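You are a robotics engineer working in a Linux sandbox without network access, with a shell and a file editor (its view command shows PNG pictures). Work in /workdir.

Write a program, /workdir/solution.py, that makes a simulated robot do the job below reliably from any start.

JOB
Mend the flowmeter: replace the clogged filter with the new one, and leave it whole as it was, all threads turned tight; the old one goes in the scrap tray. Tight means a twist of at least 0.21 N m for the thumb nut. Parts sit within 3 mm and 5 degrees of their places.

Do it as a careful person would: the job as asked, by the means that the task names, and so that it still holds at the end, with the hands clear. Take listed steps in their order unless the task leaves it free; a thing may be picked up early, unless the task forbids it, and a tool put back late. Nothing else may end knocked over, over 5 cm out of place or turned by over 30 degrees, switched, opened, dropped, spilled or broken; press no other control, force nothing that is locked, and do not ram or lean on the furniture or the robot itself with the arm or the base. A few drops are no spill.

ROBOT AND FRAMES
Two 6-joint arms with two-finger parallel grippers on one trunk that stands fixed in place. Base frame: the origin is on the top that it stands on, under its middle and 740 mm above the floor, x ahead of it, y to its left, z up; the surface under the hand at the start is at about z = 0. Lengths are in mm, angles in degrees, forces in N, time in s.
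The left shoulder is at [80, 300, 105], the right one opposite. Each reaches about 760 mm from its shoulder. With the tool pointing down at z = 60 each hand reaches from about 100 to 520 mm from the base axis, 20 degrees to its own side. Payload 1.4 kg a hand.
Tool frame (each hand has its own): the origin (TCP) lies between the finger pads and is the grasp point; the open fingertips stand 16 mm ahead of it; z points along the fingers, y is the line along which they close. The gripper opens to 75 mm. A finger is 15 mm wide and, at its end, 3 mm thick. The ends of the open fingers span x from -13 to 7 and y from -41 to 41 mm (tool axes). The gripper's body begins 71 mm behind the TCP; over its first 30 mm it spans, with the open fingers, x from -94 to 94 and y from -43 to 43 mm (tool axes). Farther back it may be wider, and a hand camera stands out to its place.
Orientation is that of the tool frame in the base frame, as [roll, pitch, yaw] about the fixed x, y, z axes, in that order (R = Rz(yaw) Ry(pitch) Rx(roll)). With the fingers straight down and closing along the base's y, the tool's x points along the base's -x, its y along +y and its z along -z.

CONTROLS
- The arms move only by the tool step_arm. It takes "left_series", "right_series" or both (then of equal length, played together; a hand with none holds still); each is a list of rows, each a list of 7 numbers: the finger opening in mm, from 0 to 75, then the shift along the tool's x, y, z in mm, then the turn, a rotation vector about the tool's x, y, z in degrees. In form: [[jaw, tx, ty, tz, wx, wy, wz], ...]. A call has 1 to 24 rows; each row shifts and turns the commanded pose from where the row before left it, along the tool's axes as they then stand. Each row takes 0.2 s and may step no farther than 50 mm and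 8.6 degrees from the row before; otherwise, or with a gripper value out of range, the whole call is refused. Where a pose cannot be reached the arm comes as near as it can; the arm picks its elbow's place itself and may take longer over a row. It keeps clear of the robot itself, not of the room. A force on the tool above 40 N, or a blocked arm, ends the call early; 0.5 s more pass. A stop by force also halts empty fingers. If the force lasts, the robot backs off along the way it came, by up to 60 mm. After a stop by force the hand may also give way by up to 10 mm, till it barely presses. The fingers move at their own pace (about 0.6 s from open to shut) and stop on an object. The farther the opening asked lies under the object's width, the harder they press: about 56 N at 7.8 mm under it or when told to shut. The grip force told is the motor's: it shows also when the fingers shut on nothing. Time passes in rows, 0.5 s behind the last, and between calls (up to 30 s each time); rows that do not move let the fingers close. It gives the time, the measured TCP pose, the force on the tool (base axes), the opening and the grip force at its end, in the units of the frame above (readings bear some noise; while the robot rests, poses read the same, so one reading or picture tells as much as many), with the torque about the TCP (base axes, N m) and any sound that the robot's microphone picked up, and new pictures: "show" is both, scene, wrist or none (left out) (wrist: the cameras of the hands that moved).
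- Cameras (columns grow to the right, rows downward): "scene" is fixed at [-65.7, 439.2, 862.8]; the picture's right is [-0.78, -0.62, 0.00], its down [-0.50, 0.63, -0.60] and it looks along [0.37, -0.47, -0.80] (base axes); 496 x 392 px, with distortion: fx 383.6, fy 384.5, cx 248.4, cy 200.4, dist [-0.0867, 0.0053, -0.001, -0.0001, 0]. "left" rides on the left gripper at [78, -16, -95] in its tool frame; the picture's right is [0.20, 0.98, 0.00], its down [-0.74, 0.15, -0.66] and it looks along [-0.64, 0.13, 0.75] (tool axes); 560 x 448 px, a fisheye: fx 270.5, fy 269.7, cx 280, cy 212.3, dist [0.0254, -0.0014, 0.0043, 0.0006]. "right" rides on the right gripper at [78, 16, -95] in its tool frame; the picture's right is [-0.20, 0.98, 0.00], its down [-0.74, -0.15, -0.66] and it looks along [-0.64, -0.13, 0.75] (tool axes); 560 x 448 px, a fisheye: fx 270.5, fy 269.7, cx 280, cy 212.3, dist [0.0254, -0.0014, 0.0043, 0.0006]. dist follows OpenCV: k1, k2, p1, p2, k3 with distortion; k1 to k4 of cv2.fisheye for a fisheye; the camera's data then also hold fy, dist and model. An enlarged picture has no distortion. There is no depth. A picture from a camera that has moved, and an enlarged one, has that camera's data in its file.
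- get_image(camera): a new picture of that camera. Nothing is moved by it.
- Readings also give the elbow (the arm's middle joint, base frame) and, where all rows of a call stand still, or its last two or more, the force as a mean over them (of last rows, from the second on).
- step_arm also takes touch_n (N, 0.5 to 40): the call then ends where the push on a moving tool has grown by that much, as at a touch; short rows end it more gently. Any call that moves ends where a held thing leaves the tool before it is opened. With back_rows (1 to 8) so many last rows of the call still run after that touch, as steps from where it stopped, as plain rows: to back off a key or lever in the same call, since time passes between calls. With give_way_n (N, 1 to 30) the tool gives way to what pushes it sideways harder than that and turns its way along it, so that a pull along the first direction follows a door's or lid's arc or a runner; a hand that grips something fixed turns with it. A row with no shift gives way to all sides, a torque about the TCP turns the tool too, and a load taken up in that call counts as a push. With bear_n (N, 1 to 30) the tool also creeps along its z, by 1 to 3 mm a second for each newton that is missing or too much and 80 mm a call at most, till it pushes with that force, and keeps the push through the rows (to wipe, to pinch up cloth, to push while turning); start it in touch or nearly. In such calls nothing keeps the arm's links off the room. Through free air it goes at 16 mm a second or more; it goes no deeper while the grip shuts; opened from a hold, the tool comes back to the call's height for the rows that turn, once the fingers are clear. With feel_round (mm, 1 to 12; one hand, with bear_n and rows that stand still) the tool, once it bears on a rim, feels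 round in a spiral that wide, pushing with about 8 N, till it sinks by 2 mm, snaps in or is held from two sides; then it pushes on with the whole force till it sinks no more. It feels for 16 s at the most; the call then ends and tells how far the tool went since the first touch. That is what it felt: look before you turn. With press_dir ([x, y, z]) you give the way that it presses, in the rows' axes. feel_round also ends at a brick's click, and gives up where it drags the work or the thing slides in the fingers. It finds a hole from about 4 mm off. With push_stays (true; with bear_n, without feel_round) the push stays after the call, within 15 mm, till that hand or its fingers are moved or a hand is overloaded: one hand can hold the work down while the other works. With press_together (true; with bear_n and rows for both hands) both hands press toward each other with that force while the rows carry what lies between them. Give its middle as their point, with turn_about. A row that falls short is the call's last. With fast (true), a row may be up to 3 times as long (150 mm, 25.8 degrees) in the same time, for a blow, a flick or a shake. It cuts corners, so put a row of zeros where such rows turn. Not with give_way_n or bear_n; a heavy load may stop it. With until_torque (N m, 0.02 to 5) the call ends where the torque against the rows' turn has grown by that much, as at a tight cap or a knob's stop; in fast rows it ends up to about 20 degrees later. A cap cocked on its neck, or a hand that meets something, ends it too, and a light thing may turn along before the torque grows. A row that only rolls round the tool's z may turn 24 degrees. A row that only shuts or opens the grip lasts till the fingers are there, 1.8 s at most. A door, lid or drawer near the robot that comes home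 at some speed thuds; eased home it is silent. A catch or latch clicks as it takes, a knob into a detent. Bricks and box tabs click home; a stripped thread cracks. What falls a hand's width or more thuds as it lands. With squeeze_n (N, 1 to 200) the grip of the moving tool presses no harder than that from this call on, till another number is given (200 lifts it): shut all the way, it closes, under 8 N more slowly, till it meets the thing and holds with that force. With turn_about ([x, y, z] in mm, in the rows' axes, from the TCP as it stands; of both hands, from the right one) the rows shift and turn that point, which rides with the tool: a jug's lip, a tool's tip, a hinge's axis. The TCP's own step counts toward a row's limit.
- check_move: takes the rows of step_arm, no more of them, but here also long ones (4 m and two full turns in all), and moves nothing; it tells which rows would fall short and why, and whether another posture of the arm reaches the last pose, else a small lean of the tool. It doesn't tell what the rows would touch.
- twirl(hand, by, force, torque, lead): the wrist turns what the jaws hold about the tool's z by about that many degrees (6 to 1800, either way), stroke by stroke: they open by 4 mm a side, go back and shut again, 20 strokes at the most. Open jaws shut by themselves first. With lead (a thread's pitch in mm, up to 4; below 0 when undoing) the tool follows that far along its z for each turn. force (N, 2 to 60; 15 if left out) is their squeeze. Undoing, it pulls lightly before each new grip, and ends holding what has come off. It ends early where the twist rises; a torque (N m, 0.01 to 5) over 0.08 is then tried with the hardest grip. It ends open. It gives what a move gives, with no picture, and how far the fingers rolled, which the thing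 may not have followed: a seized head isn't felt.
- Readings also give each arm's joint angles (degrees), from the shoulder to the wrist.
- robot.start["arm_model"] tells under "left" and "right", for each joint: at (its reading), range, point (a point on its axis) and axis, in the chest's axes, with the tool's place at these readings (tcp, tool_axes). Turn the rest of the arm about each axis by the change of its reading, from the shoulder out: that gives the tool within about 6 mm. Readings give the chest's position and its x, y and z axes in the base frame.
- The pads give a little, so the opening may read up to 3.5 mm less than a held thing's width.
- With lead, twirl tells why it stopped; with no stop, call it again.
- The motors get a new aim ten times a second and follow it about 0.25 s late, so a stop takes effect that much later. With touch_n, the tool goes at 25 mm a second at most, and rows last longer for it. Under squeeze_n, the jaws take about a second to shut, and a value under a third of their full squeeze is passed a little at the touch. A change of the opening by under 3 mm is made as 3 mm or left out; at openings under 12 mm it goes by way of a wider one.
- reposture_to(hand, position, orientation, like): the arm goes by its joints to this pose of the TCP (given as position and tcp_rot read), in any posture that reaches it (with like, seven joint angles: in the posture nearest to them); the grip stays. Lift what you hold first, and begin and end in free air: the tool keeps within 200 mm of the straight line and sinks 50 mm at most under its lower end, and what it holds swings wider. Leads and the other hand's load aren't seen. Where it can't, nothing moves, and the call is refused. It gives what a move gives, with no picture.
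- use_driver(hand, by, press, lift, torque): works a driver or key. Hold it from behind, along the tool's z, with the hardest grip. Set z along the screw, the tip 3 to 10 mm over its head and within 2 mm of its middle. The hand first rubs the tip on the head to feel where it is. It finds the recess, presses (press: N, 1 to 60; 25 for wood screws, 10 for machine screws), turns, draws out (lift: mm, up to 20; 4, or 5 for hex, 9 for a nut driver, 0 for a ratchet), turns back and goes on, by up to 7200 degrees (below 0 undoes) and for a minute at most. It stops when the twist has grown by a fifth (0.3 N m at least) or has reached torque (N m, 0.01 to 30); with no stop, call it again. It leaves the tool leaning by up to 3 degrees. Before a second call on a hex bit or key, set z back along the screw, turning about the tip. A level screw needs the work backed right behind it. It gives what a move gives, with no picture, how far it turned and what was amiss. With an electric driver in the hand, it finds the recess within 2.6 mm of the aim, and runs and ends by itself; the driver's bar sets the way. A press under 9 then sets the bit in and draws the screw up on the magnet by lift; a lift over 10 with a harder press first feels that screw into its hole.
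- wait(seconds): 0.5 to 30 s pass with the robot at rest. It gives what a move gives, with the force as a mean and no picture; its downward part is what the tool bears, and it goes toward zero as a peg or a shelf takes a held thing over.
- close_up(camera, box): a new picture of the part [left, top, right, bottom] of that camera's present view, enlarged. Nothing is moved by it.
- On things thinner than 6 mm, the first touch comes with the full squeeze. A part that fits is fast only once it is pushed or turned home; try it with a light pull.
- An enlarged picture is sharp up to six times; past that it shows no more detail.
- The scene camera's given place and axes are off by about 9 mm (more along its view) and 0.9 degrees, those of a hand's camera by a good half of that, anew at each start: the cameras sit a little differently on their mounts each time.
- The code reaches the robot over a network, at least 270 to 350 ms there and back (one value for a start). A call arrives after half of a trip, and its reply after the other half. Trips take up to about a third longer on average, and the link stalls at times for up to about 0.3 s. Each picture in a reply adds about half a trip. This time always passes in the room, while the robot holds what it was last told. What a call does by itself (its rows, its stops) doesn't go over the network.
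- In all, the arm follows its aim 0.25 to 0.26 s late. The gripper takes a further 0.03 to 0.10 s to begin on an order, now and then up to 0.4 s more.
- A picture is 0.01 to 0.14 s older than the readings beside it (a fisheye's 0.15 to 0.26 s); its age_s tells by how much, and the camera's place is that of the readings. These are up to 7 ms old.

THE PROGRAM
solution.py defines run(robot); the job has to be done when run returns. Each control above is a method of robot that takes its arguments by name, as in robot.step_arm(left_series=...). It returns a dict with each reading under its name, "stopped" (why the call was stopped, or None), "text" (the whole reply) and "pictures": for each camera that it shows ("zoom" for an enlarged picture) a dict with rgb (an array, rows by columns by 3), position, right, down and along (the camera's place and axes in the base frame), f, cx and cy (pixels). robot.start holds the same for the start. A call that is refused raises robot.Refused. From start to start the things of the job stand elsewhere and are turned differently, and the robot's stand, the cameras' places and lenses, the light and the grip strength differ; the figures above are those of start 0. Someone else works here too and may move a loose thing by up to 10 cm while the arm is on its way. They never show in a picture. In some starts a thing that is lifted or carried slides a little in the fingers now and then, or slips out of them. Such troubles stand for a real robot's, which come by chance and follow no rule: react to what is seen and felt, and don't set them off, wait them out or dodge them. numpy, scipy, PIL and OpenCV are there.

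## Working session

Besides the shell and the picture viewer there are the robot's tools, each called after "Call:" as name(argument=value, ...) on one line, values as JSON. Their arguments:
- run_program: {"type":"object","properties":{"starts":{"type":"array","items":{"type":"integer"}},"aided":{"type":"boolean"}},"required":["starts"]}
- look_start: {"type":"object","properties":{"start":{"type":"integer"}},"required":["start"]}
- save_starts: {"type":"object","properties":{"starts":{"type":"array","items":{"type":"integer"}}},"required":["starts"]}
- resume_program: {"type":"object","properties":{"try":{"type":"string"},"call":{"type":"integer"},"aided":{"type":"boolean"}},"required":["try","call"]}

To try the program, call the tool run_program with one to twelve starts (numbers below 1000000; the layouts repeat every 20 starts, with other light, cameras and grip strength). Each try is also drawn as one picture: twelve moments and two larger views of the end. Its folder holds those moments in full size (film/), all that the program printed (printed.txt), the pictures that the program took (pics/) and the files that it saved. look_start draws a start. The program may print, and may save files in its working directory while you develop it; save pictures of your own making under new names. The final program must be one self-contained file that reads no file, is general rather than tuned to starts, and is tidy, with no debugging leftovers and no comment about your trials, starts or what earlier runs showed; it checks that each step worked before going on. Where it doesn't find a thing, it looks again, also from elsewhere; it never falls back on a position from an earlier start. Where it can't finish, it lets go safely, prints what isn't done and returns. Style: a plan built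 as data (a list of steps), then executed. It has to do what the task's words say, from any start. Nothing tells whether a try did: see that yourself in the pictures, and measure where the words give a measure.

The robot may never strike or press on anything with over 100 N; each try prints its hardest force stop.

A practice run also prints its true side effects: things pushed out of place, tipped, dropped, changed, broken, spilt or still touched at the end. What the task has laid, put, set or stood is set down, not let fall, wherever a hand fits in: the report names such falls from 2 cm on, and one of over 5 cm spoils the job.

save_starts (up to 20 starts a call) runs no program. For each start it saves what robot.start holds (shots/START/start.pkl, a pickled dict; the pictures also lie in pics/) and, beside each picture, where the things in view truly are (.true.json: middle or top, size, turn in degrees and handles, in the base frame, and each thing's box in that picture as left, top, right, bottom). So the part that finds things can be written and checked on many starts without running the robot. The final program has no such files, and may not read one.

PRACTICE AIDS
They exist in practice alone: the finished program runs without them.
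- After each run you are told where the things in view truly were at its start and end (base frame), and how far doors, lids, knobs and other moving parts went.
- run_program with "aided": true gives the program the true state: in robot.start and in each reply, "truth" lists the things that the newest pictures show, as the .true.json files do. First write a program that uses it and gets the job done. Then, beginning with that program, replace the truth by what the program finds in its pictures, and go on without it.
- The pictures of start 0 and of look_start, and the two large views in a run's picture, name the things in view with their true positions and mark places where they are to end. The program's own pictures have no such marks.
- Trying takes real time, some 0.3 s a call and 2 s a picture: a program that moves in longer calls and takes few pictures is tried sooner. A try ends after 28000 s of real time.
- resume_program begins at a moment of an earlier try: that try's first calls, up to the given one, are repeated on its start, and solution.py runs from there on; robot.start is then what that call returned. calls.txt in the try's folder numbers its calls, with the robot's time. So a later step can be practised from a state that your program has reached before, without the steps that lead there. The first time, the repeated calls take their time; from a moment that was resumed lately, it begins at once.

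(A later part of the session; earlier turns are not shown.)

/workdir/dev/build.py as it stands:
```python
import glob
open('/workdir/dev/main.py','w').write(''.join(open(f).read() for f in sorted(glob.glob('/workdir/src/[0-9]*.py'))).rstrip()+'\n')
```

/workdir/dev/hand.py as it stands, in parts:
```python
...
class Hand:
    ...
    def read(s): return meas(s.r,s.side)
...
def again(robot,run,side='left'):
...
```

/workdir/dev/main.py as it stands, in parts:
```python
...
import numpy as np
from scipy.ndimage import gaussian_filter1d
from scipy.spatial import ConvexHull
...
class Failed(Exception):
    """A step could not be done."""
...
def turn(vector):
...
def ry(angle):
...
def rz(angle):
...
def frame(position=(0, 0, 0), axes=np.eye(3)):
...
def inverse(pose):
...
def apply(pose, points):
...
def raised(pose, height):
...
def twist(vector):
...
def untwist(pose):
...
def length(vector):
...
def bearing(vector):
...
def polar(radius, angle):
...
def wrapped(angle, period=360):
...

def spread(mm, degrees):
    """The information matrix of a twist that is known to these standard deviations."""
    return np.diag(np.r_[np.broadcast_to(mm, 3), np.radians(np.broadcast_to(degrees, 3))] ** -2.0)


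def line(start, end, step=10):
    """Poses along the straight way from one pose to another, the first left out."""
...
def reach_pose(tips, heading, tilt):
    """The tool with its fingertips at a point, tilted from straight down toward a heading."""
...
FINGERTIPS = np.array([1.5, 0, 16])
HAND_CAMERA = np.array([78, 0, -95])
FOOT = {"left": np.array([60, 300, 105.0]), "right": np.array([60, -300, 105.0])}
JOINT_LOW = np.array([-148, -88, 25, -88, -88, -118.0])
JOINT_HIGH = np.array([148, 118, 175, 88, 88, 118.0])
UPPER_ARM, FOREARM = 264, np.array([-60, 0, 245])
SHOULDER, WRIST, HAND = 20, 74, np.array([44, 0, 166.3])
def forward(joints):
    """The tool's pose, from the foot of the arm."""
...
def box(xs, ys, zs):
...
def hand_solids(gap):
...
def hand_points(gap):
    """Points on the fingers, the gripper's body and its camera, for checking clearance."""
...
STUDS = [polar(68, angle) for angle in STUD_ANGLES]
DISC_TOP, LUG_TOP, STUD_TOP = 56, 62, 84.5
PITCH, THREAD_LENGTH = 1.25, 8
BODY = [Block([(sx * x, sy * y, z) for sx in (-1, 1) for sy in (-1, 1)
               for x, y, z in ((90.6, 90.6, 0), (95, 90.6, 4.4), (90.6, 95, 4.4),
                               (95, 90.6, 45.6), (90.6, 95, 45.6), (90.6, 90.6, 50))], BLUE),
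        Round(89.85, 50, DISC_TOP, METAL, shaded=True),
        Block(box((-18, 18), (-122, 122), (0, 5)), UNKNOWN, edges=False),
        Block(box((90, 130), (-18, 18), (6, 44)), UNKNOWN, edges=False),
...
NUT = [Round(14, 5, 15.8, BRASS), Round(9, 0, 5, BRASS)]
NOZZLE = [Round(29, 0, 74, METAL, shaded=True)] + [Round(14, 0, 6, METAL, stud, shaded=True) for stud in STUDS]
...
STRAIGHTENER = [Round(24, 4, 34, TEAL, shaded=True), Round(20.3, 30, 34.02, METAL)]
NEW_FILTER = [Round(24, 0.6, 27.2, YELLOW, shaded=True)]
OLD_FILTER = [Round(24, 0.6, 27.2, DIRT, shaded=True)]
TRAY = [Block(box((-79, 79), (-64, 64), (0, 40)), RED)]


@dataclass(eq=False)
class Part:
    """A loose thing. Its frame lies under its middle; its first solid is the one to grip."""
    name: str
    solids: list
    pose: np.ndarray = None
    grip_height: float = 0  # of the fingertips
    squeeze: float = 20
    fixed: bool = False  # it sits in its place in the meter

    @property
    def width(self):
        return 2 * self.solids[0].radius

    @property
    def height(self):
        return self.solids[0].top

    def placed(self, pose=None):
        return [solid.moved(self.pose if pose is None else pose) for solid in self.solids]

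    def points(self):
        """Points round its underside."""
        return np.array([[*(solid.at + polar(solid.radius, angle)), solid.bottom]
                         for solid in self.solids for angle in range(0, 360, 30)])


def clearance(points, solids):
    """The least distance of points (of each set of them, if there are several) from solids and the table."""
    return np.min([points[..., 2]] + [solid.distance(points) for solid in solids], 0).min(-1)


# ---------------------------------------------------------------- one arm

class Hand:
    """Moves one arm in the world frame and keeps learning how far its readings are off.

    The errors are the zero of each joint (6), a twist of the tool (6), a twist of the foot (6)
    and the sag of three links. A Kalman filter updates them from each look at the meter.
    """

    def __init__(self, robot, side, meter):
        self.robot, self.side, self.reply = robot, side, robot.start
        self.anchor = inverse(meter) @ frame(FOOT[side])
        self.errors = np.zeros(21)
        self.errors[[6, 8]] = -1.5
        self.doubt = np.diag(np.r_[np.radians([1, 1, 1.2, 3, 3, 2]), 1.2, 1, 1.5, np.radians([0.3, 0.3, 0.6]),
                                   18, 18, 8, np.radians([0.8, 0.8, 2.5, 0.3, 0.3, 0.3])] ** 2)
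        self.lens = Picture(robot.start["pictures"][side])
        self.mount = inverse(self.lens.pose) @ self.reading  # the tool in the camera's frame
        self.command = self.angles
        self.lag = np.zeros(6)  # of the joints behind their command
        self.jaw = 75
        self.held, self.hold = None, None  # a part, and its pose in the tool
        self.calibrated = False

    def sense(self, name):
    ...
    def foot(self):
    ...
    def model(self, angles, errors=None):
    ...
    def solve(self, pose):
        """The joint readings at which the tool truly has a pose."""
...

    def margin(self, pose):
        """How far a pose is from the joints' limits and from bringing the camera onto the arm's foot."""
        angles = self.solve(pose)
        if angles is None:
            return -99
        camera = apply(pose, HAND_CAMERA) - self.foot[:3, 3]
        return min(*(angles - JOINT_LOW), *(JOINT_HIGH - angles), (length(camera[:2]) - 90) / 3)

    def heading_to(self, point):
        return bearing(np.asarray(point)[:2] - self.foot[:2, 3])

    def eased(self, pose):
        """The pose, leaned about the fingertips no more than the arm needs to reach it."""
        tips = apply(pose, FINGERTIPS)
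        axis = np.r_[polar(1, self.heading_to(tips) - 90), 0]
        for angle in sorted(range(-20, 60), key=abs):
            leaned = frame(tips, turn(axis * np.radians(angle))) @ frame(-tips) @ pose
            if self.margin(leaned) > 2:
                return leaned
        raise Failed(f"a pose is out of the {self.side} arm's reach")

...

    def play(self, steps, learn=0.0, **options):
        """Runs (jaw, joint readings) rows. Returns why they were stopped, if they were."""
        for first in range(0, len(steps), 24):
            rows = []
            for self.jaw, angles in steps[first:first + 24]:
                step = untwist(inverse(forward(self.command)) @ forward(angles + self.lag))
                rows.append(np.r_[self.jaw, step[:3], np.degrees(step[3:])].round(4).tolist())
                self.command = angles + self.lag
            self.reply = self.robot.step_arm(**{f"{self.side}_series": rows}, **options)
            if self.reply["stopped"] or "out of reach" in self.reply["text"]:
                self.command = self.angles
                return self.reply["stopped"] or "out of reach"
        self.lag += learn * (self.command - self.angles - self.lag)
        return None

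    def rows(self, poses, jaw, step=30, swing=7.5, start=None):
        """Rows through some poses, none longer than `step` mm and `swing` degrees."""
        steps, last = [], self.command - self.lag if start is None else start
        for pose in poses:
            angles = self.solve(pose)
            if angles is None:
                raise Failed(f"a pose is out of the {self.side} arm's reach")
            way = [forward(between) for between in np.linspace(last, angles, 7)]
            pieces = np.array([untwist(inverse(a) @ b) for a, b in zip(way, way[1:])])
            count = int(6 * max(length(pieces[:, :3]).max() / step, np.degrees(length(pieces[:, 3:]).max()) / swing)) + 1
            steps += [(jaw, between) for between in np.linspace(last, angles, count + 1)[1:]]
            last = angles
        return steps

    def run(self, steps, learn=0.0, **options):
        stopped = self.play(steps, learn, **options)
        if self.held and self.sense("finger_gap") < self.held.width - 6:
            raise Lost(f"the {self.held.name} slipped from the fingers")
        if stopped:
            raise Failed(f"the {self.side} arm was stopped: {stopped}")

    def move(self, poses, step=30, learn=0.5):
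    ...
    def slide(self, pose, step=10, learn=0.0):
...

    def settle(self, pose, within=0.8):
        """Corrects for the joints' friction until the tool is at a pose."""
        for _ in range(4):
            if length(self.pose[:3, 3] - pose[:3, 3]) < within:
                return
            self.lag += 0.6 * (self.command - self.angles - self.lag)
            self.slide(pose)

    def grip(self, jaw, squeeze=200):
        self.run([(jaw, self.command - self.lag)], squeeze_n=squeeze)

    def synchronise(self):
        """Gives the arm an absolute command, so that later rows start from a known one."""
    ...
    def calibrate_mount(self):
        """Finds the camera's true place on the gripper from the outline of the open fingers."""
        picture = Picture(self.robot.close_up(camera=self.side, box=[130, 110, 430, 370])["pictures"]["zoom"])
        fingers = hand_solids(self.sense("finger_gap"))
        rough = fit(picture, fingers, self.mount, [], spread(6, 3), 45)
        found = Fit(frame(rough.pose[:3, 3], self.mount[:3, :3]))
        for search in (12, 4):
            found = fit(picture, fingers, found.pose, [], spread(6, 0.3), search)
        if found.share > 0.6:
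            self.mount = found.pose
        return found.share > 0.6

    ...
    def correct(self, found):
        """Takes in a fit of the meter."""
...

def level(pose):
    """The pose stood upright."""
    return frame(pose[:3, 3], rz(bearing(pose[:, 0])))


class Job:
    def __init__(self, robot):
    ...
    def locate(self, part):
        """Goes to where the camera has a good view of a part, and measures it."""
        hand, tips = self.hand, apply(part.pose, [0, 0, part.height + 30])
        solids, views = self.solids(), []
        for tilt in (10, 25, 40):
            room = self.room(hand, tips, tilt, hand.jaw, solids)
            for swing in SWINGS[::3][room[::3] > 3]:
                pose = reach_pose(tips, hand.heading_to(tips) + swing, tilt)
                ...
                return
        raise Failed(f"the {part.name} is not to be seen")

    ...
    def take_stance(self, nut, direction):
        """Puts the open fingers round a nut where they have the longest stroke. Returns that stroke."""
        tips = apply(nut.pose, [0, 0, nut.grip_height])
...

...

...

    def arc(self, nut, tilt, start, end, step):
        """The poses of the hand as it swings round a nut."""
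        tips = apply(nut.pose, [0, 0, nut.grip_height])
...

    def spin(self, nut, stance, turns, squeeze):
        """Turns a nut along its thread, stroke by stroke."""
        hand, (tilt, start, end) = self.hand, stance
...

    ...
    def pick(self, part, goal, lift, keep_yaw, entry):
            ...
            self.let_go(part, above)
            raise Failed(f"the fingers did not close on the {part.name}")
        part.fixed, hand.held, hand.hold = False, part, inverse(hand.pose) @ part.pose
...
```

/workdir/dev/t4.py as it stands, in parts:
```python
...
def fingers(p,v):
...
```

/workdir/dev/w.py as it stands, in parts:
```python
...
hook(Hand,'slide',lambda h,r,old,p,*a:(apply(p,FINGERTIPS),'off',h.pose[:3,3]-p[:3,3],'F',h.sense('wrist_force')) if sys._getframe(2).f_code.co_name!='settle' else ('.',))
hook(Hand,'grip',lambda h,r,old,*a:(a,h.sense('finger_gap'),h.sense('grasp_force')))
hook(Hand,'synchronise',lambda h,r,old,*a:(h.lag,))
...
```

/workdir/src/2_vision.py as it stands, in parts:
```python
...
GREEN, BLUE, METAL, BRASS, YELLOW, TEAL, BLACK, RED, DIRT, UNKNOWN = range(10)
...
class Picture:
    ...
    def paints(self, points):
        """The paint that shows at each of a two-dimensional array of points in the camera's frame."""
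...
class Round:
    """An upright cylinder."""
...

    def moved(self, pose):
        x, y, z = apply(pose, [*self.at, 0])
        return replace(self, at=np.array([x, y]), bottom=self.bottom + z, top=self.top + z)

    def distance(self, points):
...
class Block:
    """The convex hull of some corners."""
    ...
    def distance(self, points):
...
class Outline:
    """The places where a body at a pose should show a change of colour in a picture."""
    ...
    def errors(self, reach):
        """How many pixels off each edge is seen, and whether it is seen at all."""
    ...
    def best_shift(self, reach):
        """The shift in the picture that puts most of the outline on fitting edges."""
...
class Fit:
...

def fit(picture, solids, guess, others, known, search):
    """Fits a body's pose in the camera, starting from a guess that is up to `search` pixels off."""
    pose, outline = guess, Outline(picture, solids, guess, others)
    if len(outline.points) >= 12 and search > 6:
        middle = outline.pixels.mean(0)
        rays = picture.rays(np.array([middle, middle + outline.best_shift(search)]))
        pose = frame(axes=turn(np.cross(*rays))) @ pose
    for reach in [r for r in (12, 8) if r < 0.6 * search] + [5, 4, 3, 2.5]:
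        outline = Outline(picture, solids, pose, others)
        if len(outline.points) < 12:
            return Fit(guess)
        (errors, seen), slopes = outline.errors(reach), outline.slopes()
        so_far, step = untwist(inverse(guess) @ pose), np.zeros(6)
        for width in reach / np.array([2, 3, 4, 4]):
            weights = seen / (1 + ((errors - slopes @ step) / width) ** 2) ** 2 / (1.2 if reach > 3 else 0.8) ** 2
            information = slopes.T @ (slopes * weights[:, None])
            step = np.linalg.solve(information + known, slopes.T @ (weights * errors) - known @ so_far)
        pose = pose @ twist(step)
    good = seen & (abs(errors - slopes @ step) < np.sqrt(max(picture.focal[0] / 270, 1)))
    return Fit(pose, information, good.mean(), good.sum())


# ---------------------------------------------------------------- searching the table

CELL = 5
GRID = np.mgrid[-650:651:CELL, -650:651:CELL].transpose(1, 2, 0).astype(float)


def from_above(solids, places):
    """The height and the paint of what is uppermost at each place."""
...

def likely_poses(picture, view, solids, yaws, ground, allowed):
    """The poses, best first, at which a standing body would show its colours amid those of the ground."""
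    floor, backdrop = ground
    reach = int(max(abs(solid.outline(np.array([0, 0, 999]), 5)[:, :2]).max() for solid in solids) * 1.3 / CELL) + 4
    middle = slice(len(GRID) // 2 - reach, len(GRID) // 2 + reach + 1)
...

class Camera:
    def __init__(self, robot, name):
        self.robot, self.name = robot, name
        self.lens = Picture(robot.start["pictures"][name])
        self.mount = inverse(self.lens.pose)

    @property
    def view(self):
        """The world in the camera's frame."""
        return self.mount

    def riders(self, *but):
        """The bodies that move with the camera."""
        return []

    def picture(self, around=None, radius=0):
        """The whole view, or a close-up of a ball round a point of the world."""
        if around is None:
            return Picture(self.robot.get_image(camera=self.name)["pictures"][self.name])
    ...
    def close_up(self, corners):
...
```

View /workdir/view/a.png

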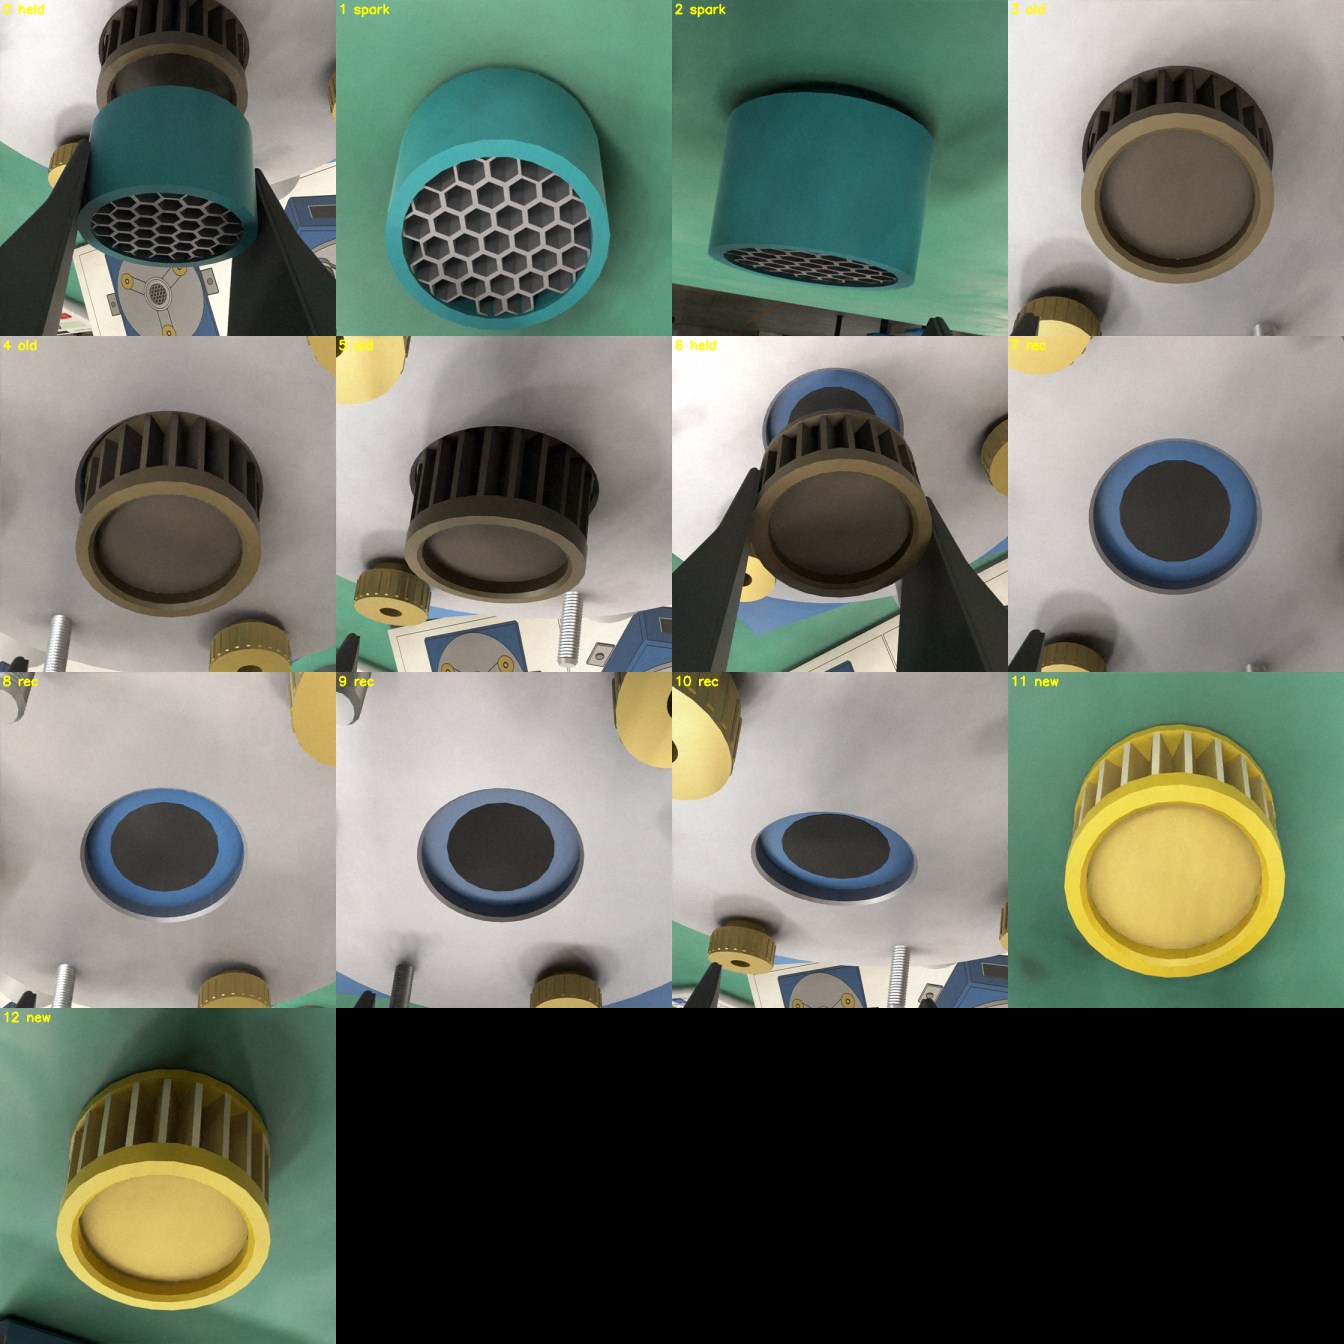

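```bash
cd /workdir; cp -r src src_old; python3 - <<'EOF'
import re
p='/workdir/src/2_vision.py'; s=open(p).read()
s=s.replace('''    def moved(self, pose):
        x, y, z = apply(pose, [*self.at, 0])
''','''    @property
    def corners(self):
        return np.array([[*(self.at + polar(radius, angle)), z] for radius in (self.radius / 3, self.radius)
                         for angle in range(0, 360, 30) for z in (self.bottom, self.top)])

    def moved(self, pose):
        x, y, z = apply(pose, [*self.at, 0])
''')
old=s[s.index('def fit(picture'):s.index('# ---------------------------------------------------------------- searching the table')]
new='''def fit(picture, solids, guess, others, known, search):
    """Fits a body's pose in the camera, starting from a guess that is up to `search` pixels off."""
    def refined(pose, reaches):
        for reach in reaches:
            outline = Outline(picture, solids, pose, others)
            if len(outline.points) < 12:
                return Fit(guess)
            (errors, seen), slopes = outline.errors(reach), outline.slopes()
            so_far, step = untwist(inverse(guess) @ pose), np.zeros(6)
            for width in reach / np.array([2, 3, 4, 4]):
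                weights = seen / (1 + ((errors - slopes @ step) / width) ** 2) ** 2 / (1.2 if reach > 3 else 0.8) ** 2
                information = slopes.T @ (slopes * weights[:, None])
                step = np.linalg.solve(information + known, slopes.T @ (weights * errors) - known @ so_far)
            pose = pose @ twist(step)
        good = seen & (abs(errors - slopes @ step) < np.sqrt(max(picture.focal[0] / 270, 1)))
        return Fit(pose, information, good.mean(), good.sum())

    starts, first = [guess], Outline(picture, solids, guess, others)
    if len(first.points) >= 12 and search > 6:
        middle = first.pixels.mean(0)
        rays = picture.rays(np.array([middle, middle + first.best_shift(search)]))
        starts.append(frame(axes=turn(np.cross(*rays))) @ guess)
    reaches = [reach for reach in (12, 8) if reach < 0.6 * search] + [5, 4, 3, 2.5]
    return max((refined(start, reaches) for start in starts), key=lambda found: found.count * found.share)


'''
s=s.replace(old,new)
s=s.replace('''GRID = np.mgrid[-650:651:CELL, -650:651:CELL].transpose(1, 2, 0).astype(float)
''','''GRID = np.mgrid[-650:651:CELL, -650:651:CELL].transpose(1, 2, 0).astype(float)
TABLE = np.pad(GRID, ((0, 0), (0, 0), (0, 1)))
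''')
s=s.replace('''def from_above(solids, places):''','''def from_above(solids, places=GRID):''')
s=s.replace('''max(abs(solid.outline(np.array([0, 0, 999]), 5)[:, :2]).max() for solid in solids) * 1.3 / CELL) + 4''','''max(length(solid.corners[:, :2]).max() for solid in solids) / CELL) + 5''')
s=s.replace('''def likely_poses(picture, view, solids, yaws, ground, allowed):
    """The poses, best first, at which a standing body would show its colours amid those of the ground."""
    floor, backdrop = ground
''','''def likely_poses(picture, view, solids, yaws, ground=(), allowed=True):
    """The poses, best first, at which a standing body would show its colours amid those of the ground."""
    floor, backdrop = from_above(ground)
''')
s=s.replace('''class Camera:
    def __init__''','''class Camera:
    """A camera that stands still."""

    def __init__''')
open(p,'w').write(s)

p='/workdir/src/3_models.py'; s=open(p).read()
old=s[s.index('NEW_FILTER = '):]
new='''NEW_FILTER = [Round(24, 0.6, 27.2, YELLOW, shaded=True)]
OLD_FILTER = [Round(24, 22, 27.2, DIRT, shaded=True), Round(23.5, 0.6, 22, BLACK)]
TRAY_FLOOR = 4
TRAY = [Block(box((-78, 78), (-63, 63), (0, TRAY_FLOOR)), RED)]
TRAY += [Block(np.array(wall) * [side, side, 1], RED) for side in (-1, 1)
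         for wall in (box((73, 78), (-63, 63), (0, 40)), box((-78, 78), (58, 63), (0, 40)))]
POSTS = [Round(42, 0, 150, UNKNOWN, foot[:2], edges=False) for foot in FOOT.values()]
POSTS += [Round(55, 0, 700, UNKNOWN, edges=False)]


@dataclass(eq=False)
class Part:
    """A thing on the table. Its frame lies under its middle; its first solid is the one to grip."""
    name: str
    solids: list
    pose: np.ndarray = None
    fixed: bool = False  # it sits fast in its place in the meter
    period: float = 0  # of its symmetry, if it is not round
    seat: tuple = None  # where it comes to rest when it is let down into the meter
    entry: float = 0  # the height over its seat from which it is guided
    keep_yaw: bool = False
    grip_height: float = 0  # of the fingertips
    squeeze: float = 20

    def __post_init__(self):
        self.points = np.vstack([solid.corners for solid in self.solids])
        self.height, self.radius = self.points[:, 2].max(), length(self.points[:, :2]).max()

    @property
    def width(self):
        return 2 * self.solids[0].radius

    @property
    def over_seat(self):
        return length(self.pose[:2, 3] - self.seat[:2]) < 6

    def placed(self):
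        return [solid.moved(self.pose) for solid in self.solids]

    def is_at(self, place, within=2.5):
        return length(self.pose[:2, 3] - place[:2]) < within and abs(self.pose[2, 3] - place[2]) < within


def clearance(points, solids):
    """The least distance of points (of each set of them, if there are several) from solids and the table."""
    return np.min([points[..., 2]] + [solid.distance(points) for solid in solids], 0).min(-1)


'''
s=s.replace(old,new); open(p,'w').write(s)

p='/workdir/src/1_geometry.py'; s=open(p).read()
s=s.replace('''def spread(mm''','''def level(pose):
    """The pose stood upright."""
    return frame(pose[:3, 3], rz(bearing(pose[:, 0])))


def spread(mm''')
open(p,'w').write(s)

p='/workdir/src/4_hand.py'; s=open(p).read()
s=s.replace('class Hand:','class Hand(Camera):')
s=s.replace('''    def __init__(self, robot, side, meter):
        self.robot, self.side, self.reply = robot, side, robot.start
        self.anchor = inverse(meter) @ frame(FOOT[side])
''','''    def __init__(self, robot, side):
        super().__init__(robot, side)
        self.side, self.reply = side, robot.start
        self.anchor = frame(FOOT[side])
''')
s=s.replace('''        self.lens = Picture(robot.start["pictures"][side])
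        self.mount = inverse(self.lens.pose) @ self.reading  # the tool in the camera's frame
''','''        self.mount = self.mount @ self.reading  # the tool in the camera's frame
''')
s=s.replace('''        self.held, self.hold = None, None  # a part, and its pose in the tool
''','''        self.held, self.hold, self.origin = None, None, None  # a part, its pose in the tool, and where it was taken
''')
old=s[s.index('    def margin'):s.index('    def heading_to')]
s=s.replace(old,'''    def margin(self, pose):
        """How far a pose is from the joints' limits and from bringing the camera onto the arm."""
        angles = self.solve(pose)
        if angles is None:
            return -99
        camera = rz(-angles[0]) @ apply(forward(angles), HAND_CAMERA)
        upper_arm = ry(-angles[1]) @ (camera - [SHOULDER, 0, 0])
        gaps = np.array([length(camera - [0, 0, min(camera[2], -30)]) - 95,
                         length(upper_arm - [0, 0, np.clip(upper_arm[2], 0, UPPER_ARM)]) - 68])
        return min(*(angles - JOINT_LOW), *(JOINT_HIGH - angles), *(gaps / 3))

''')
s=s.replace('sorted(range(-20, 60), key=abs)','sorted(range(-40, 62, 2), key=abs)')
old=s[s.index('    def play'):s.index('    def rows')]
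s=s.replace(old,'''    def play(self, steps, learn=0.0, **options):
        """Runs (jaw, joint readings) rows. Returns why they were stopped, if they were."""
        for first in range(0, len(steps), 24):
            jaws, angles = zip(*steps[first:first + 24])
            way = [forward(joints) for joints in (self.command, *(np.array(angles) + self.lag))]
            moves = [untwist(inverse(a) @ b) for a, b in zip(way, way[1:])]
            rows = [np.r_[jaw, move[:3], np.degrees(move[3:])].round(4).tolist() for jaw, move in zip(jaws, moves)]
            self.reply = self.robot.step_arm(**{f"{self.side}_series": rows}, **options)
            self.jaw, self.command = jaws[-1], angles[-1] + self.lag
            if self.reply["stopped"] or "out of reach" in self.reply["text"]:
                self.command, self.lag = self.angles, np.zeros(6)
                return self.reply["stopped"] or "out of reach"
        self.lag += learn * (self.command - self.angles - self.lag)
        return None

''')
old=s[s.index('    def settle'):s.index('    def grip')]
s=s.replace(old,'''    def rise(self, height):
        self.move([self.eased(pose) for pose in line(self.aim, raised(self.aim, height), 15)], learn=0.7)

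    def ease_down(self, pose):
        """Comes down onto a pose in short steps, learning on the way how friction holds the joints back."""
        for height in (7, 3.5, 0):
            self.slide(raised(pose, height), learn=0.7)
        for _ in range(3):
            if length(self.pose[:2, 3] - pose[:2, 3]) > 0.8 or abs(self.pose[2, 3] - pose[2, 3]) > 1.5:
                self.slide(pose, learn=0.6)

''')
old=s[s.index('    @property\n    def view'):s.index('        fingers = hand_solids')]
s=s.replace(old,'''    @property
    def view(self):
        return self.mount @ inverse(self.pose)

    def riders(self, *but):
        load = [(self.held.solids, self.mount @ self.hold)] if self.held and self.held not in but else []
        return [(hand_solids(self.sense("finger_gap")), self.mount)] + load

    def calibrate_mount(self):
        """Finds the camera's true place on the gripper from the outline of the open fingers."""
        picture = self.close_up([130, 110, 430, 370])
''')
open(p,'w').write(s)
EOF
cat > src/5_job.py <<'EOF'
# ---------------------------------------------------------------- the workplace

SWINGS = np.arange(-120, 121, 5)  # headings of the tool, from the line between the arm's foot and the work
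TILTS = range(-15, 51, 5)
HEADROOM = 14  # kept to all things on the way


class Workplace:
    """Knows where things are, looks for them, and moves the hands among them."""

    def __init__(self, robot):
        self.scene = Camera(robot, "scene")
        self.hands = [Hand(robot, side) for side in FOOT]
        self.hand = self.hands[0]
        self.posts = Part("robot", POSTS, frame())
        self.body = Part("flowmeter", BODY, frame(), fixed=True)
        self.nuts = [Part(f"thumb nut {k + 1}", NUT, frame([*stud, LUG_TOP]), fixed=True,
                          seat=(*stud, THREAD_TOP), entry=STUD_TOP - THREAD_TOP, grip_height=6.5, squeeze=45)
                     for k, stud in enumerate(STUDS)]
        self.nozzle = Part("inlet nozzle", NOZZLE, frame([0, 0, DISC_TOP]), fixed=True, period=120,
                           seat=(0, 0, DISC_TOP), entry=52, keep_yaw=True, grip_height=50, squeeze=45)
        self.straightener = Part("flow straightener", STRAIGHTENER, frame([0, 0, 74]),
                                 seat=(0, 0, 74), entry=4, keep_yaw=True, grip_height=14)
        self.old_filter = Part("clogged filter", OLD_FILTER, frame([0, 0, 50]), seat=(0, 0, 50), entry=6, grip_height=12)
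        self.new_filter = Part("new filter", NEW_FILTER, seat=(0, 0, 50), entry=6, grip_height=12)
        self.tray = Part("scrap tray", TRAY, period=180)
        self.parts = [self.posts, self.body, *self.nuts, self.nozzle, self.straightener,
                      self.old_filter, self.new_filter, self.tray]

    def standing(self, *but):
        return [part for part in self.parts if part.pose is not None and part not in (*but, self.hand.held)]

    def solids(self, *but):
        return [solid for part in self.standing(*but) for solid in part.placed()]

    def bodies(self, camera, *but):
        """What a camera has before it, as (solids, pose in the camera) pairs."""
        return camera.riders(*but) + [(self.solids(*but), camera.view)]

    # -- moving about

    def room(self, hand, tips, tilt, gap, solids, lifts=(0,)):
        """For each swing, the room to spare (in mm and degrees) with the fingertips at a point and above it."""
        headings = hand.heading_to(tips) + SWINGS
        room = np.array([min(hand.margin(raised(reach_pose(tips, heading, tilt), lift)) for lift in lifts)
                         for heading in headings], float)
        points = apply(reach_pose([0, 0, 0], 0, tilt), hand_points(gap))
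        near = [solid for solid in solids if solid.distance(np.asarray(tips)) < 170]
        if (room > 0).any():
            turned = np.array([points @ rz(heading).T for heading in headings[room > 0]])
            room[room > 0] = np.minimum(room[room > 0], clearance(turned + tips, near))
        return room

    def travel(self, goal):
        """Goes to a pose, no higher than it takes to clear everything on the way."""
        hand, solids = self.hand, self.solids()
        points = hand_points(hand.jaw)
        if hand.held:
            points = np.vstack([points, apply(hand.hold, hand.held.points)])
        ends = [hand.aim, goal]
        heights = [apply(pose, FINGERTIPS)[2] for pose in ends]
        for height in np.arange(min(heights), 260, 8):
            tops = [hand.eased(raised(pose, max(height - z, 0))) for pose, z in zip(ends, heights)]
            first, last = (hand.solve(pose) for pose in tops)
            way = [hand.model(angles) for angles in np.linspace(first, last, int(abs(last - first).max() / 2.5) + 2)]
            levels = np.linspace(*np.maximum(heights, height), len(way))
            way = [raised(pose, z - apply(pose, FINGERTIPS)[2]) for pose, z in zip(way, levels)]
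            if all(clearance(apply(hand.eased(pose), points), solids) >= HEADROOM for pose in way):
                break
        if height > heights[0]:
            hand.rise(height - heights[0])
        hand.move([hand.eased(pose) for pose in way[::-6][::-1] + line(tops[1], goal, 25)[:-1]] + [goal])

    def hover(self, inward):
        """Holds the hand high near its foot, facing so many degrees toward the other arm."""
        hand = self.hand
        heading = bearing(hand.foot[:, 0]) + inward * (-1 if hand.side == "left" else 1)
        self.travel(hand.eased(reach_pose(hand.foot[:3, 3] + [*polar(230, heading), 70], heading, 0)))

    def rest(self):
        self.hover(-60)

    def usable_hands(self):
        return [self.hand] + [hand for hand in self.hands if hand is not self.hand and not self.hand.held]

    def switch(self, hand):
        if hand is not self.hand:
            self.rest()
            self.hand = hand

    def use(self, hand):
        """Makes this the working hand, and calibrates it the first time."""
        self.switch(hand)
        if hand.calibrated:
            return
        hand.grip(75)
        for inward in (-60, -30, 0):
            self.hover(inward)
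            if hand.calibrate_mount():
                break
        else:
            raise Failed(f"the {hand.side} camera does not see its fingers")
        seen = 0
        for swing, back, height in ((0, 70, 175), (60, 60, 165), (-60, 60, 165), (0, 30, 150)):
            heading = hand.heading_to([0, 0]) + swing
            self.travel(hand.eased(reach_pose([*polar(-back, heading), height], heading, 0)))
            seen += self.look_at_meter()
        if seen < 3:
            raise Failed(f"the {hand.side} camera does not see the meter")
        hand.calibrated = True

    def best(self, options, enough):
        """The option of most worth. The other hand is asked only if this one offers less than `enough`."""
        def offer(hand):
            return max(options(hand), key=lambda option: option[0], default=(-np.inf,))

        offers = {self.hand: offer(self.hand)}
        if offers[self.hand][0] < enough:
            offers.update({hand: offer(hand) for hand in self.usable_hands()[1:]})
        hand = max(offers, key=lambda hand: offers[hand][0])
        if len(offers[hand]) > 1 and not hand.calibrated:
            self.use(hand)
            offers[hand] = offer(hand)
        if len(offers[hand]) == 1:
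            raise Failed("neither hand can get there")
        self.switch(hand)
        return offers[hand][1:]

    # -- measuring

    def look_at_meter(self):
        """Corrects the hand's idea of where it is. Tells whether the meter was seen well."""
        hand, picture = self.hand, self.hand.picture()
        fixed = [part for part in self.parts if part.fixed]
        solids, others = [solid for part in fixed for solid in part.placed()], self.bodies(hand, *fixed)
        slopes = hand.slopes(hand.errors)
        doubt = slopes @ hand.doubt @ slopes.T + np.linalg.inv(spread(1, 0.3))
        search = np.clip(2.5 * np.sqrt(np.trace(doubt[:3, :3]) / 3) * picture.focal[0] / length(hand.view[:3, 3]), 6, 50)
        found = fit(picture, solids, hand.view, others, np.linalg.inv(2 * doubt), search)
        if search > 12:
            found = fit(picture, solids, found.pose, others, np.linalg.inv(2 * doubt), 8)
        if found.share > 0.62:
            hand.correct(found)
        return found.share > 0.62

    def sight(self, part, camera, guess, doubt=3):
        """Measures a standing part that may be within about `doubt` mm of a guess."""
        middle = apply(guess, [0, 0, part.height / 2])
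        picture = camera.picture(middle, part.radius + part.height / 2 + 3 * doubt)
        search = min(2.5 * doubt * picture.focal[0] / length(apply(camera.view, middle)), 60)
        known = spread([doubt, doubt, 3], [1, 1, doubt])
        found = fit(picture, part.solids, camera.view @ guess, self.bodies(camera, part), known, search)
        if found.share > 0.58 and found.count > 30:
            part.pose = level(inverse(camera.view) @ found.pose)
            return True
        return False

    def check_hold(self):
        """Measures how the held part sits in the fingers."""
        hand, part = self.hand, self.hand.held
        picture = hand.picture(apply(hand.pose @ hand.hold, [0, 0, part.height / 2]), part.radius + part.height / 2 + 10)
        axes = np.kron(np.eye(2), hand.hold[:3, :3])
        known = axes.T @ spread([3, 0.7, 3], [1, 4, 1]) @ axes
        found = fit(picture, part.solids, hand.mount @ hand.hold, self.bodies(hand, part), known, 30)
        if found.share > 0.5:
            hand.hold = inverse(hand.mount) @ found.pose
        return found.share > 0.5

    def visible(self, part, hand, pose):
        """How many points of a part's outline a hand's camera would see from a pose."""
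        view = hand.mount @ inverse(pose)
        return len(Outline(hand.lens, part.solids, view @ part.pose, [(self.solids(part), view)]).points)

    def inspect(self, part):
        """Looks at a part from close by, and from other sides if it is not where it should be."""
        tried = []

        def views(hand):
            tips, solids = apply(part.pose, [0, 0, part.height + 30]), self.solids()
            for tilt in (-5, 10, 25, 40, 55):
                for swing in SWINGS[::4][self.room(hand, tips, tilt, hand.jaw, solids)[::4] > 3]:
                    pose = reach_pose(tips, hand.heading_to(tips) + swing, tilt)
                    if all(abs(swing - other) > 45 for other in tried):
                        effort = abs(hand.solve(pose) - hand.angles).max() / 200 + abs(tilt - 15) / 100
                        yield np.log(self.visible(part, hand, pose) + 1) - effort, pose, swing

        for _ in range(3):
            try:
                pose, swing = self.best(views, 1)
            except Failed:
                return False
            self.travel(pose)
            if length(pose[:2, 3]) < 120:
                self.look_at_meter()
            if self.sight(part, self.hand, part.pose):
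                return True
            tried = [] if self.spot(part, self.hand) else tried + [swing]
        return False

    # -- searching

    def viewpoints(self):
        """The cameras to search with, each brought to a new place in turn."""
        self.rest()
        yield self.scene
        for hand in self.usable_hands():
            for inward in (45, 0, -45):
                self.switch(hand)
                self.hover(inward)
                yield hand

    def spot(self, part, camera):
        """Searches a camera's whole view for a part."""
        yaw = 0 if part.pose is None else bearing(part.pose[:, 0])
        yaws = yaw + np.arange(-part.period / 2, part.period / 2 + 1, 15)
        ground = [other for other in (self.body, self.nozzle, self.tray) if other in self.standing(part)]
        allowed = np.all([length(GRID - other.pose[:2, 3]) > other.width / 2 for other in self.standing(part)
                          if other.seat and other not in ground], 0)
        ground = [solid for other in ground for solid in other.placed()]
        for guess in likely_poses(camera.picture(), camera.view, part.solids, yaws, ground, allowed):
            if self.sight(part, camera, guess, 8):
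                part.pose[2, 3] = guess[2, 3]
                return True
        return False

    def locate(self, part):
        """Measures a part from close by, after a search if it is not where it was."""
        if not self.inspect(part) and not any(self.spot(part, camera) and self.inspect(part) for camera in self.viewpoints()):
            raise Failed(f"the {part.name} is not to be seen")

    def spot_meter(self, camera):
        """Searches a camera's whole view for the meter, and moves the world frame there."""
        solids = [solid for part in self.parts if part.fixed for solid in part.placed()]
        for guess in likely_poses(camera.picture(), camera.view, solids, range(0, 90, 15)):
            picture, known = camera.picture(apply(guess, [0, 0, 50]), 170), spread([15, 15, 8], [1, 1, 8])
            search = min(20 * picture.focal[0] / length(apply(camera.view, guess[:3, 3])), 40)
            found = max((fit(picture, solids, camera.view @ guess @ frame(axes=rz(quarter)), camera.riders(), known, search)
                         for quarter in range(0, 360, 90)), key=lambda found: found.count * found.share)
            if found.share > 0.62:
                meter = level(inverse(camera.view) @ found.pose)
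                meter[:3, 3] = guess[:3, 3]
                self.scene.mount = found.pose if camera is self.scene else self.scene.mount @ meter
                self.posts.pose = inverse(meter) @ self.posts.pose
                for hand in self.hands:
                    hand.anchor = inverse(meter) @ hand.anchor
                return True
        return False

    def free_spot(self, part):
        """A bare place on the table for a part, near the meter and within easy reach."""
        hand, bare = self.hand, np.zeros(GRID.shape[:2], bool)
        away = apply(inverse(hand.foot), TABLE)[..., :2]
        apart = np.min([solid.distance(TABLE) for solid in self.solids(part)], 0)
        handy = (apart > part.radius + 55) & (abs(length(away) - 350) < 120) & (away[..., 0] > 30)
        for camera in self.viewpoints():
            bare |= camera.picture().paints(apply(camera.view, TABLE)) == GREEN
            room = distance_transform_edt(binary_closing(bare, np.ones((3, 3)))) * CELL
            cost = np.where(handy & (room > max(part.radius + 25, 75)), length(GRID) + abs(length(away) - 330) / 2, np.inf)
            if cost.min() < np.inf:
                return frame(TABLE[np.unravel_index(cost.argmin(), cost.shape)])
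        raise Failed(f"there is no free place for the {part.name}")


EOF
cat > src/6_job.py <<'EOF'
# ---------------------------------------------------------------- the job

NUDGES = [(0, 0, 0), (0, 0, 0), (1.5, 0, 1.5), (-1.5, 0, -1.5), (0, 1.5, -1.5), (0, -1.5, 1.5)]  # x, y, yaw
TIGHT = 0.3  # N m as the arm reckons it, with a reserve over the 0.21 N m asked for
BACKLASH = 8  # of each stroke, lost in the soft joints


class Job(Workplace):
    # -- carrying

    def let_go(self, part):
        hand = self.hand
        hand.held = None
        hand.grip(min(part.width + 12, 75))
        hand.rise(part.height - part.grip_height + HEADROOM + 4)

    def take(self, part, goal, entry, keep_yaw):
        """Lifts a part in a grip that also suits its goal. Returns the goal, turned to suit the grip."""
        gap, yaw = min(part.width + 12, 75), bearing(goal[:, 0]) - bearing(part.pose[:, 0])
        lift = 10 + max(part.seat[2] + part.entry - part.pose[2, 3], 0) * part.over_seat
        ends = [(apply(pose, [0, 0, part.grip_height]), up) for pose, up in ((part.pose, lift), (goal, entry + 10))]

        def grips(hand):
            solids = self.solids(part)
            before, after = (hand.heading_to(tips) + SWINGS for tips, _ in ends)
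            for tilt in TILTS:
                taking, giving = (self.room(hand, tips, tilt, gap, solids, (0, up)) for tips, up in ends)
                least = np.minimum(taking[:, None], giving)
                worth = np.minimum(least, 8) - (abs(SWINGS)[:, None] + abs(SWINGS)) / 90 - abs(tilt - 15) / 15
                worth[(least < 1.5) | keep_yaw & (abs(wrapped(after - before[:, None] - yaw)) > 2.6)] = -np.inf
                i, j = np.unravel_index(worth.argmax(), worth.shape)
                if worth[i, j] > -np.inf:
                    yield worth[i, j], tilt, before[i], after[j]

        tilt, before, after = self.best(grips, 2)
        hand = self.hand
        hand.grip(gap)
        self.travel(hand.eased(raised(reach_pose(ends[0][0], before, tilt), part.height - part.grip_height + HEADROOM + 2)))
        if length(part.pose[:2, 3]) < 120:
            self.look_at_meter()
        if not self.sight(part, hand, part.pose) and self.visible(part, hand, hand.pose) > 40:
            raise Failed(f"the {part.name} is no longer where it was")
        pose = reach_pose(apply(part.pose, [0, 0, part.grip_height]), before, tilt)
        hand.ease_down(pose)
        hand.grip(0, part.squeeze)
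        if abs(hand.sense("finger_gap") - part.width + 1.5) > 3.5:
            raise Failed(f"the fingers did not close on the {part.name}")
        hold, height = inverse(hand.pose) @ part.pose, hand.pose[2, 3]
        hold[1, 3] = 0
        hand.slide(raised(pose, 11), 4)
        if hand.pose[2, 3] < height + 2.5:
            hand.slide(pose)
            raise Failed(f"the {part.name} does not come off")
        part.fixed, hand.held, hand.hold, hand.origin = False, part, hold, part.pose
        for step in np.linspace(11, lift + 3, int(lift / 15) + 2)[1:]:
            hand.slide(raised(pose, step), 5, learn=0.7)
        return goal if keep_yaw else frame(goal[:3, 3], rz(bearing(part.pose[:, 0]) + after - before))

    def press_down(self, pose, height):
        """Goes on down with a light push until the tool stops. Returns its height over a pose."""
        hand, last = self.hand, np.inf
        while last - height > 2 and height > -6:
            hand.slide(raised(pose, height - (7 if height > 3 else 5)), 3)
            last, height = height, hand.pose[2, 3] - pose[2, 3]
        return height

    def put(self, goal, entry):
        """Sets the held part down at its goal; where it meets a rim, it is lifted and tried again."""
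        hand, part = self.hand, self.hand.held
        self.check_hold()
        self.travel(hand.eased(raised(goal @ inverse(hand.hold), entry + HEADROOM + 2)))
        height = entry
        for x, y, yaw in NUDGES:
            if length(goal[:2, 3]) < 120:
                self.look_at_meter()
            self.check_hold()
            pose = goal @ frame([x, y, 0], rz(yaw)) @ inverse(hand.hold)
            hand.ease_down(raised(pose, height + 3))
            height = self.press_down(pose, height + 3)
            if height < (2 if entry else 4):
                hand.slide(raised(pose, height - 1))
                part.pose = level(hand.pose @ hand.hold)
                return self.let_go(part)
            hand.slide(raised(pose, height + 14), 5)
        raise Failed(f"the {part.name} does not go down to its place")

    def check_place(self, part, goal, within):
        if length(goal[:2, 3]) < 120:
            self.look_at_meter()
        if not (self.sight(part, self.hand, part.pose) and part.is_at(goal[:3, 3], within)):
            self.locate(part)
        if not part.is_at(goal[:3, 3], within):
            raise Failed(f"the {part.name} is not in its place")

    def set_aside(self, part, goal=None):
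        goal = self.free_spot(part) if goal is None else goal
        self.locate(part)
        self.put(self.take(part, goal, 0, False), 0)
        self.check_place(part, goal, 8)

    def install(self, part):
        goal = frame(part.seat)
        self.locate(part)
        if not part.is_at(part.seat):
            self.put(self.take(part, goal, part.entry, part.keep_yaw), part.entry)
            self.check_place(part, goal, 2.5)
        if part is self.nozzle:
            part.pose, part.fixed = goal, True

    def scrap(self, part):
        self.locate(self.tray)
        self.locate(part)
        if not self.in_tray(part):
            goal = self.take(part, raised(self.tray.pose, TRAY_FLOOR), 40, False)
            self.locate(self.tray)
            self.put(frame([*self.tray.pose[:2, 3], TRAY_FLOOR], goal[:3, :3]), 0)
            self.locate(self.tray)
            self.locate(part)
        if not self.in_tray(part):
            raise Failed(f"the {part.name} is not in the tray")

    def in_tray(self, part):
        return (abs(apply(inverse(self.tray.pose), part.pose[:3, 3])) < [52, 37, 12]).all()

    # -- threads

    def take_stance(self, nut, direction):
        """Puts the open fingers round a nut where they have the longest stroke. Returns that stroke."""
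        nut.fixed, nut.pose[:2, 3] = False, nut.seat[:2]
        tips = apply(nut.pose, [0, 0, nut.grip_height])
        low = np.r_[tips[:2], LUG_TOP + nut.grip_height]

        def strokes(hand):
            for tilt in TILTS:
                free = self.room(hand, low, tilt, nut.width + 8, self.solids(nut), (0, 20)) > 3
                bounds = np.flatnonzero(np.diff(np.r_[0, free, 0])).reshape(-1, 2) - [0, 1]
                for first, last in hand.heading_to(tips) + SWINGS[bounds]:
                    spare = max(last - first - 160, 0) / 2
                    if last - first >= 25:
                        yield last - first - 2 * spare - abs(tilt - 20) / 10, tilt, (first + spare, last - spare)[::direction]

        tilt, (start, end) = self.best(strokes, 60)
        hand, pose = self.hand, reach_pose(tips, start, tilt)
        hand.grip(nut.width + 10)
        self.travel(hand.eased(raised(pose, 32)))
        self.look_at_meter()
        hand.ease_down(pose)
        return tilt, start, end

    def arc(self, nut, tilt, start, end, step):
        """The poses of the hand as it swings round a nut."""
        tips = apply(nut.pose, [0, 0, nut.grip_height])
        return [reach_pose(tips, heading, tilt) for heading in np.linspace(start, end, int(abs(end - start) / step) + 2)[1:]]

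    def spin(self, nut, stance, turns, squeeze):
        """Turns a nut along its thread, stroke by stroke."""
        hand, (tilt, start, end) = self.hand, stance
        shut, opened, gain = nut.width - 10, nut.width + 8, (abs(end - start) - BACKLASH) / 360
        for _ in range(int(np.ceil(turns / gain))):
            here = hand.command - hand.lag
            nut.pose[2, 3] = np.clip(nut.pose[2, 3] + PITCH * gain * np.sign(end - start), LUG_TOP, THREAD_TOP)
            forth = hand.rows(self.arc(nut, tilt, start, end, 22), shut, 60, 25)
            there = forth[-1][1]
            back = hand.rows(self.arc(nut, tilt, end, start, 22), opened, 60, 25, there)
            hand.run([(shut, here), *forth, (shut, there), (opened, there), *back], 0.2, fast=True, squeeze_n=squeeze)

    def tighten(self, nut, stance):
        """Makes one slow stroke with a hard grip. Tells whether the nut held against it."""
        hand, (tilt, start, end) = self.hand, stance
        hand.grip(0, 50)
        held = 0
        for pose in self.arc(nut, tilt, start, end, 8):
            hand.move([pose], learn=0)
            held += hand.sense("torque")[2] > TIGHT
            if held == 3:
                break
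        heading = start + wrapped(bearing(hand.pose[:, 1]) - 90 - start)
        hand.slide(reach_pose(apply(nut.pose, [0, 0, nut.grip_height]), heading, tilt))
        hand.grip(nut.width + 8)
        hand.move(self.arc(nut, tilt, heading, start, 15))
        return held == 3

    def remove_nut(self, nut):
        nut.fixed = False
        self.locate(nut)
        if nut.over_seat:
            self.spin(nut, self.take_stance(nut, 1), (THREAD_TOP - nut.pose[2, 3]) / PITCH + 0.8, 60)
            self.let_go(nut)
        self.set_aside(nut, frame([*polar(68, bearing(nut.seat) + 60), DISC_TOP]))

    def screw_on(self, nut):
        self.locate(nut)
        if not nut.over_seat:
            self.install(nut)
        stance = self.take_stance(nut, -1)
        self.spin(nut, stance, (nut.pose[2, 3] - LUG_TOP) / PITCH + 0.3, 25)
        tight = any(self.tighten(nut, stance) for _ in range(3))
        self.let_go(nut)
        if not tight:
            raise Failed(f"the {nut.name} is not tight yet")
        self.check_place(nut, frame([*nut.seat[:2], LUG_TOP]), 2)
        nut.pose, nut.fixed = frame([*nut.seat[:2], LUG_TOP]), True

    # -- beginning and end

    def raise_hands(self):
        for self.hand in self.hands:
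            self.hand.rise(max(180 - self.hand.pose[2, 3], 0))
            self.hand.synchronise()
            self.rest()

    def find_meter(self):
        if not any(self.spot_meter(camera) for camera in self.viewpoints()):
            raise Failed("the flowmeter is not to be seen")

    def find(self, part):
        if not any(self.spot(part, camera) for camera in self.viewpoints()):
            raise Failed(f"the {part.name} is not to be seen")

    def calibrate(self):
        self.use(min(self.hands, key=lambda hand: length(hand.foot[:2, 3]) - 40 * (hand.side == "left")))

    def recover(self, trouble):
        """Empties the hand and gets it clear after a step has failed."""
        hand, part = self.hand, self.hand.held
        if isinstance(trouble, Lost):
            part.pose, hand.held = level(hand.pose @ hand.hold), None
            part.pose[2, 3] = from_above(self.solids(part), part.pose[None, :2, 3])[0][0]
        elif part:
            return self.put(hand.origin, part.entry * (length(hand.origin[:2, 3] - part.seat[:2]) < 6))
        elif hand.sense("grasp_force") > 5:
            hand.grip(min(hand.sense("finger_gap") + 12, 75))
        hand.rise(40)
        hand.synchronise()
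        hand.grip(75)

    def drop_out(self):
        """Sets down what the hand still holds, straight below it."""
        hand = self.hand
        hand.play(hand.rows(line(hand.aim, raised(hand.aim, -(hand.pose @ hand.hold)[2, 3] - 5)), hand.jaw), touch_n=6)
        self.let_go(hand.held)


EOF
cat > src/7_plan.py <<'EOF'
# ---------------------------------------------------------------- the plan

ATTEMPTS = 4


def plan(job):
    """The steps, each as (what it does, action, its arguments...)."""
    return [("raise the hands", job.raise_hands),
            ("find the flowmeter", job.find_meter),
            *((f"find the {part.name}", job.find, part) for part in (job.new_filter, job.tray)),
            ("calibrate the nearer arm", job.calibrate),
            *((f"take off {nut.name}", job.remove_nut, nut) for nut in job.nuts),
            *((f"set the {part.name} aside", job.set_aside, part) for part in (job.nozzle, job.straightener)),
            ("put the clogged filter in the scrap tray", job.scrap, job.old_filter),
            *((f"fit the {part.name}", job.install, part) for part in (job.new_filter, job.straightener, job.nozzle)),
            *((f"screw {nut.name} on tight", job.screw_on, nut) for nut in job.nuts),
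            ("take the hand away", job.rest)]


def attempt(job, action, *arguments):
    """Runs an action. Returns what went wrong, if anything did."""
    try:
        action(*arguments)
    except (Failed, job.scene.robot.Refused) as trouble:
        print(f"Trouble: {trouble}")
        return trouble
    return None


def execute(job, steps):
    """Runs the steps in order, each until it has worked. Returns those that are not done."""
    for index, (_, *step) in enumerate(steps):
        for _ in range(ATTEMPTS):
            trouble = attempt(job, *step)
            if trouble is None:
                break
            for _ in range(2):
                trouble = trouble and attempt(job, job.recover, trouble)
            if job.hand.held:
                attempt(job, job.drop_out)
        else:
            attempt(job, job.rest)
            return steps[index:]
    return []


def run(robot):
    job = Job(robot)
    undone = execute(job, plan(job))
    print("Not done: " + "; ".join(step[0] for step in undone) if undone else "The flowmeter is mended.")
EOF
sed -i 's/^from scipy.ndimage import gaussian_filter1d/from scipy.ndimage import binary_closing, distance_transform_edt, gaussian_filter1d/' src/1_geometry.py
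sed -i 's/^PITCH, THREAD_LENGTH = 1.25, 8/PITCH, THREAD_TOP = 1.25, 70/' src/3_models.py
git mv 2>/dev/null; mv src/5_job.py src/5_place.py; python3 dev/build.py; python3 -c "
import sys; sys.path.insert(0,'dev'); import main"; wc -l dev/main.py
```

```text
1343 dev/main.py
```

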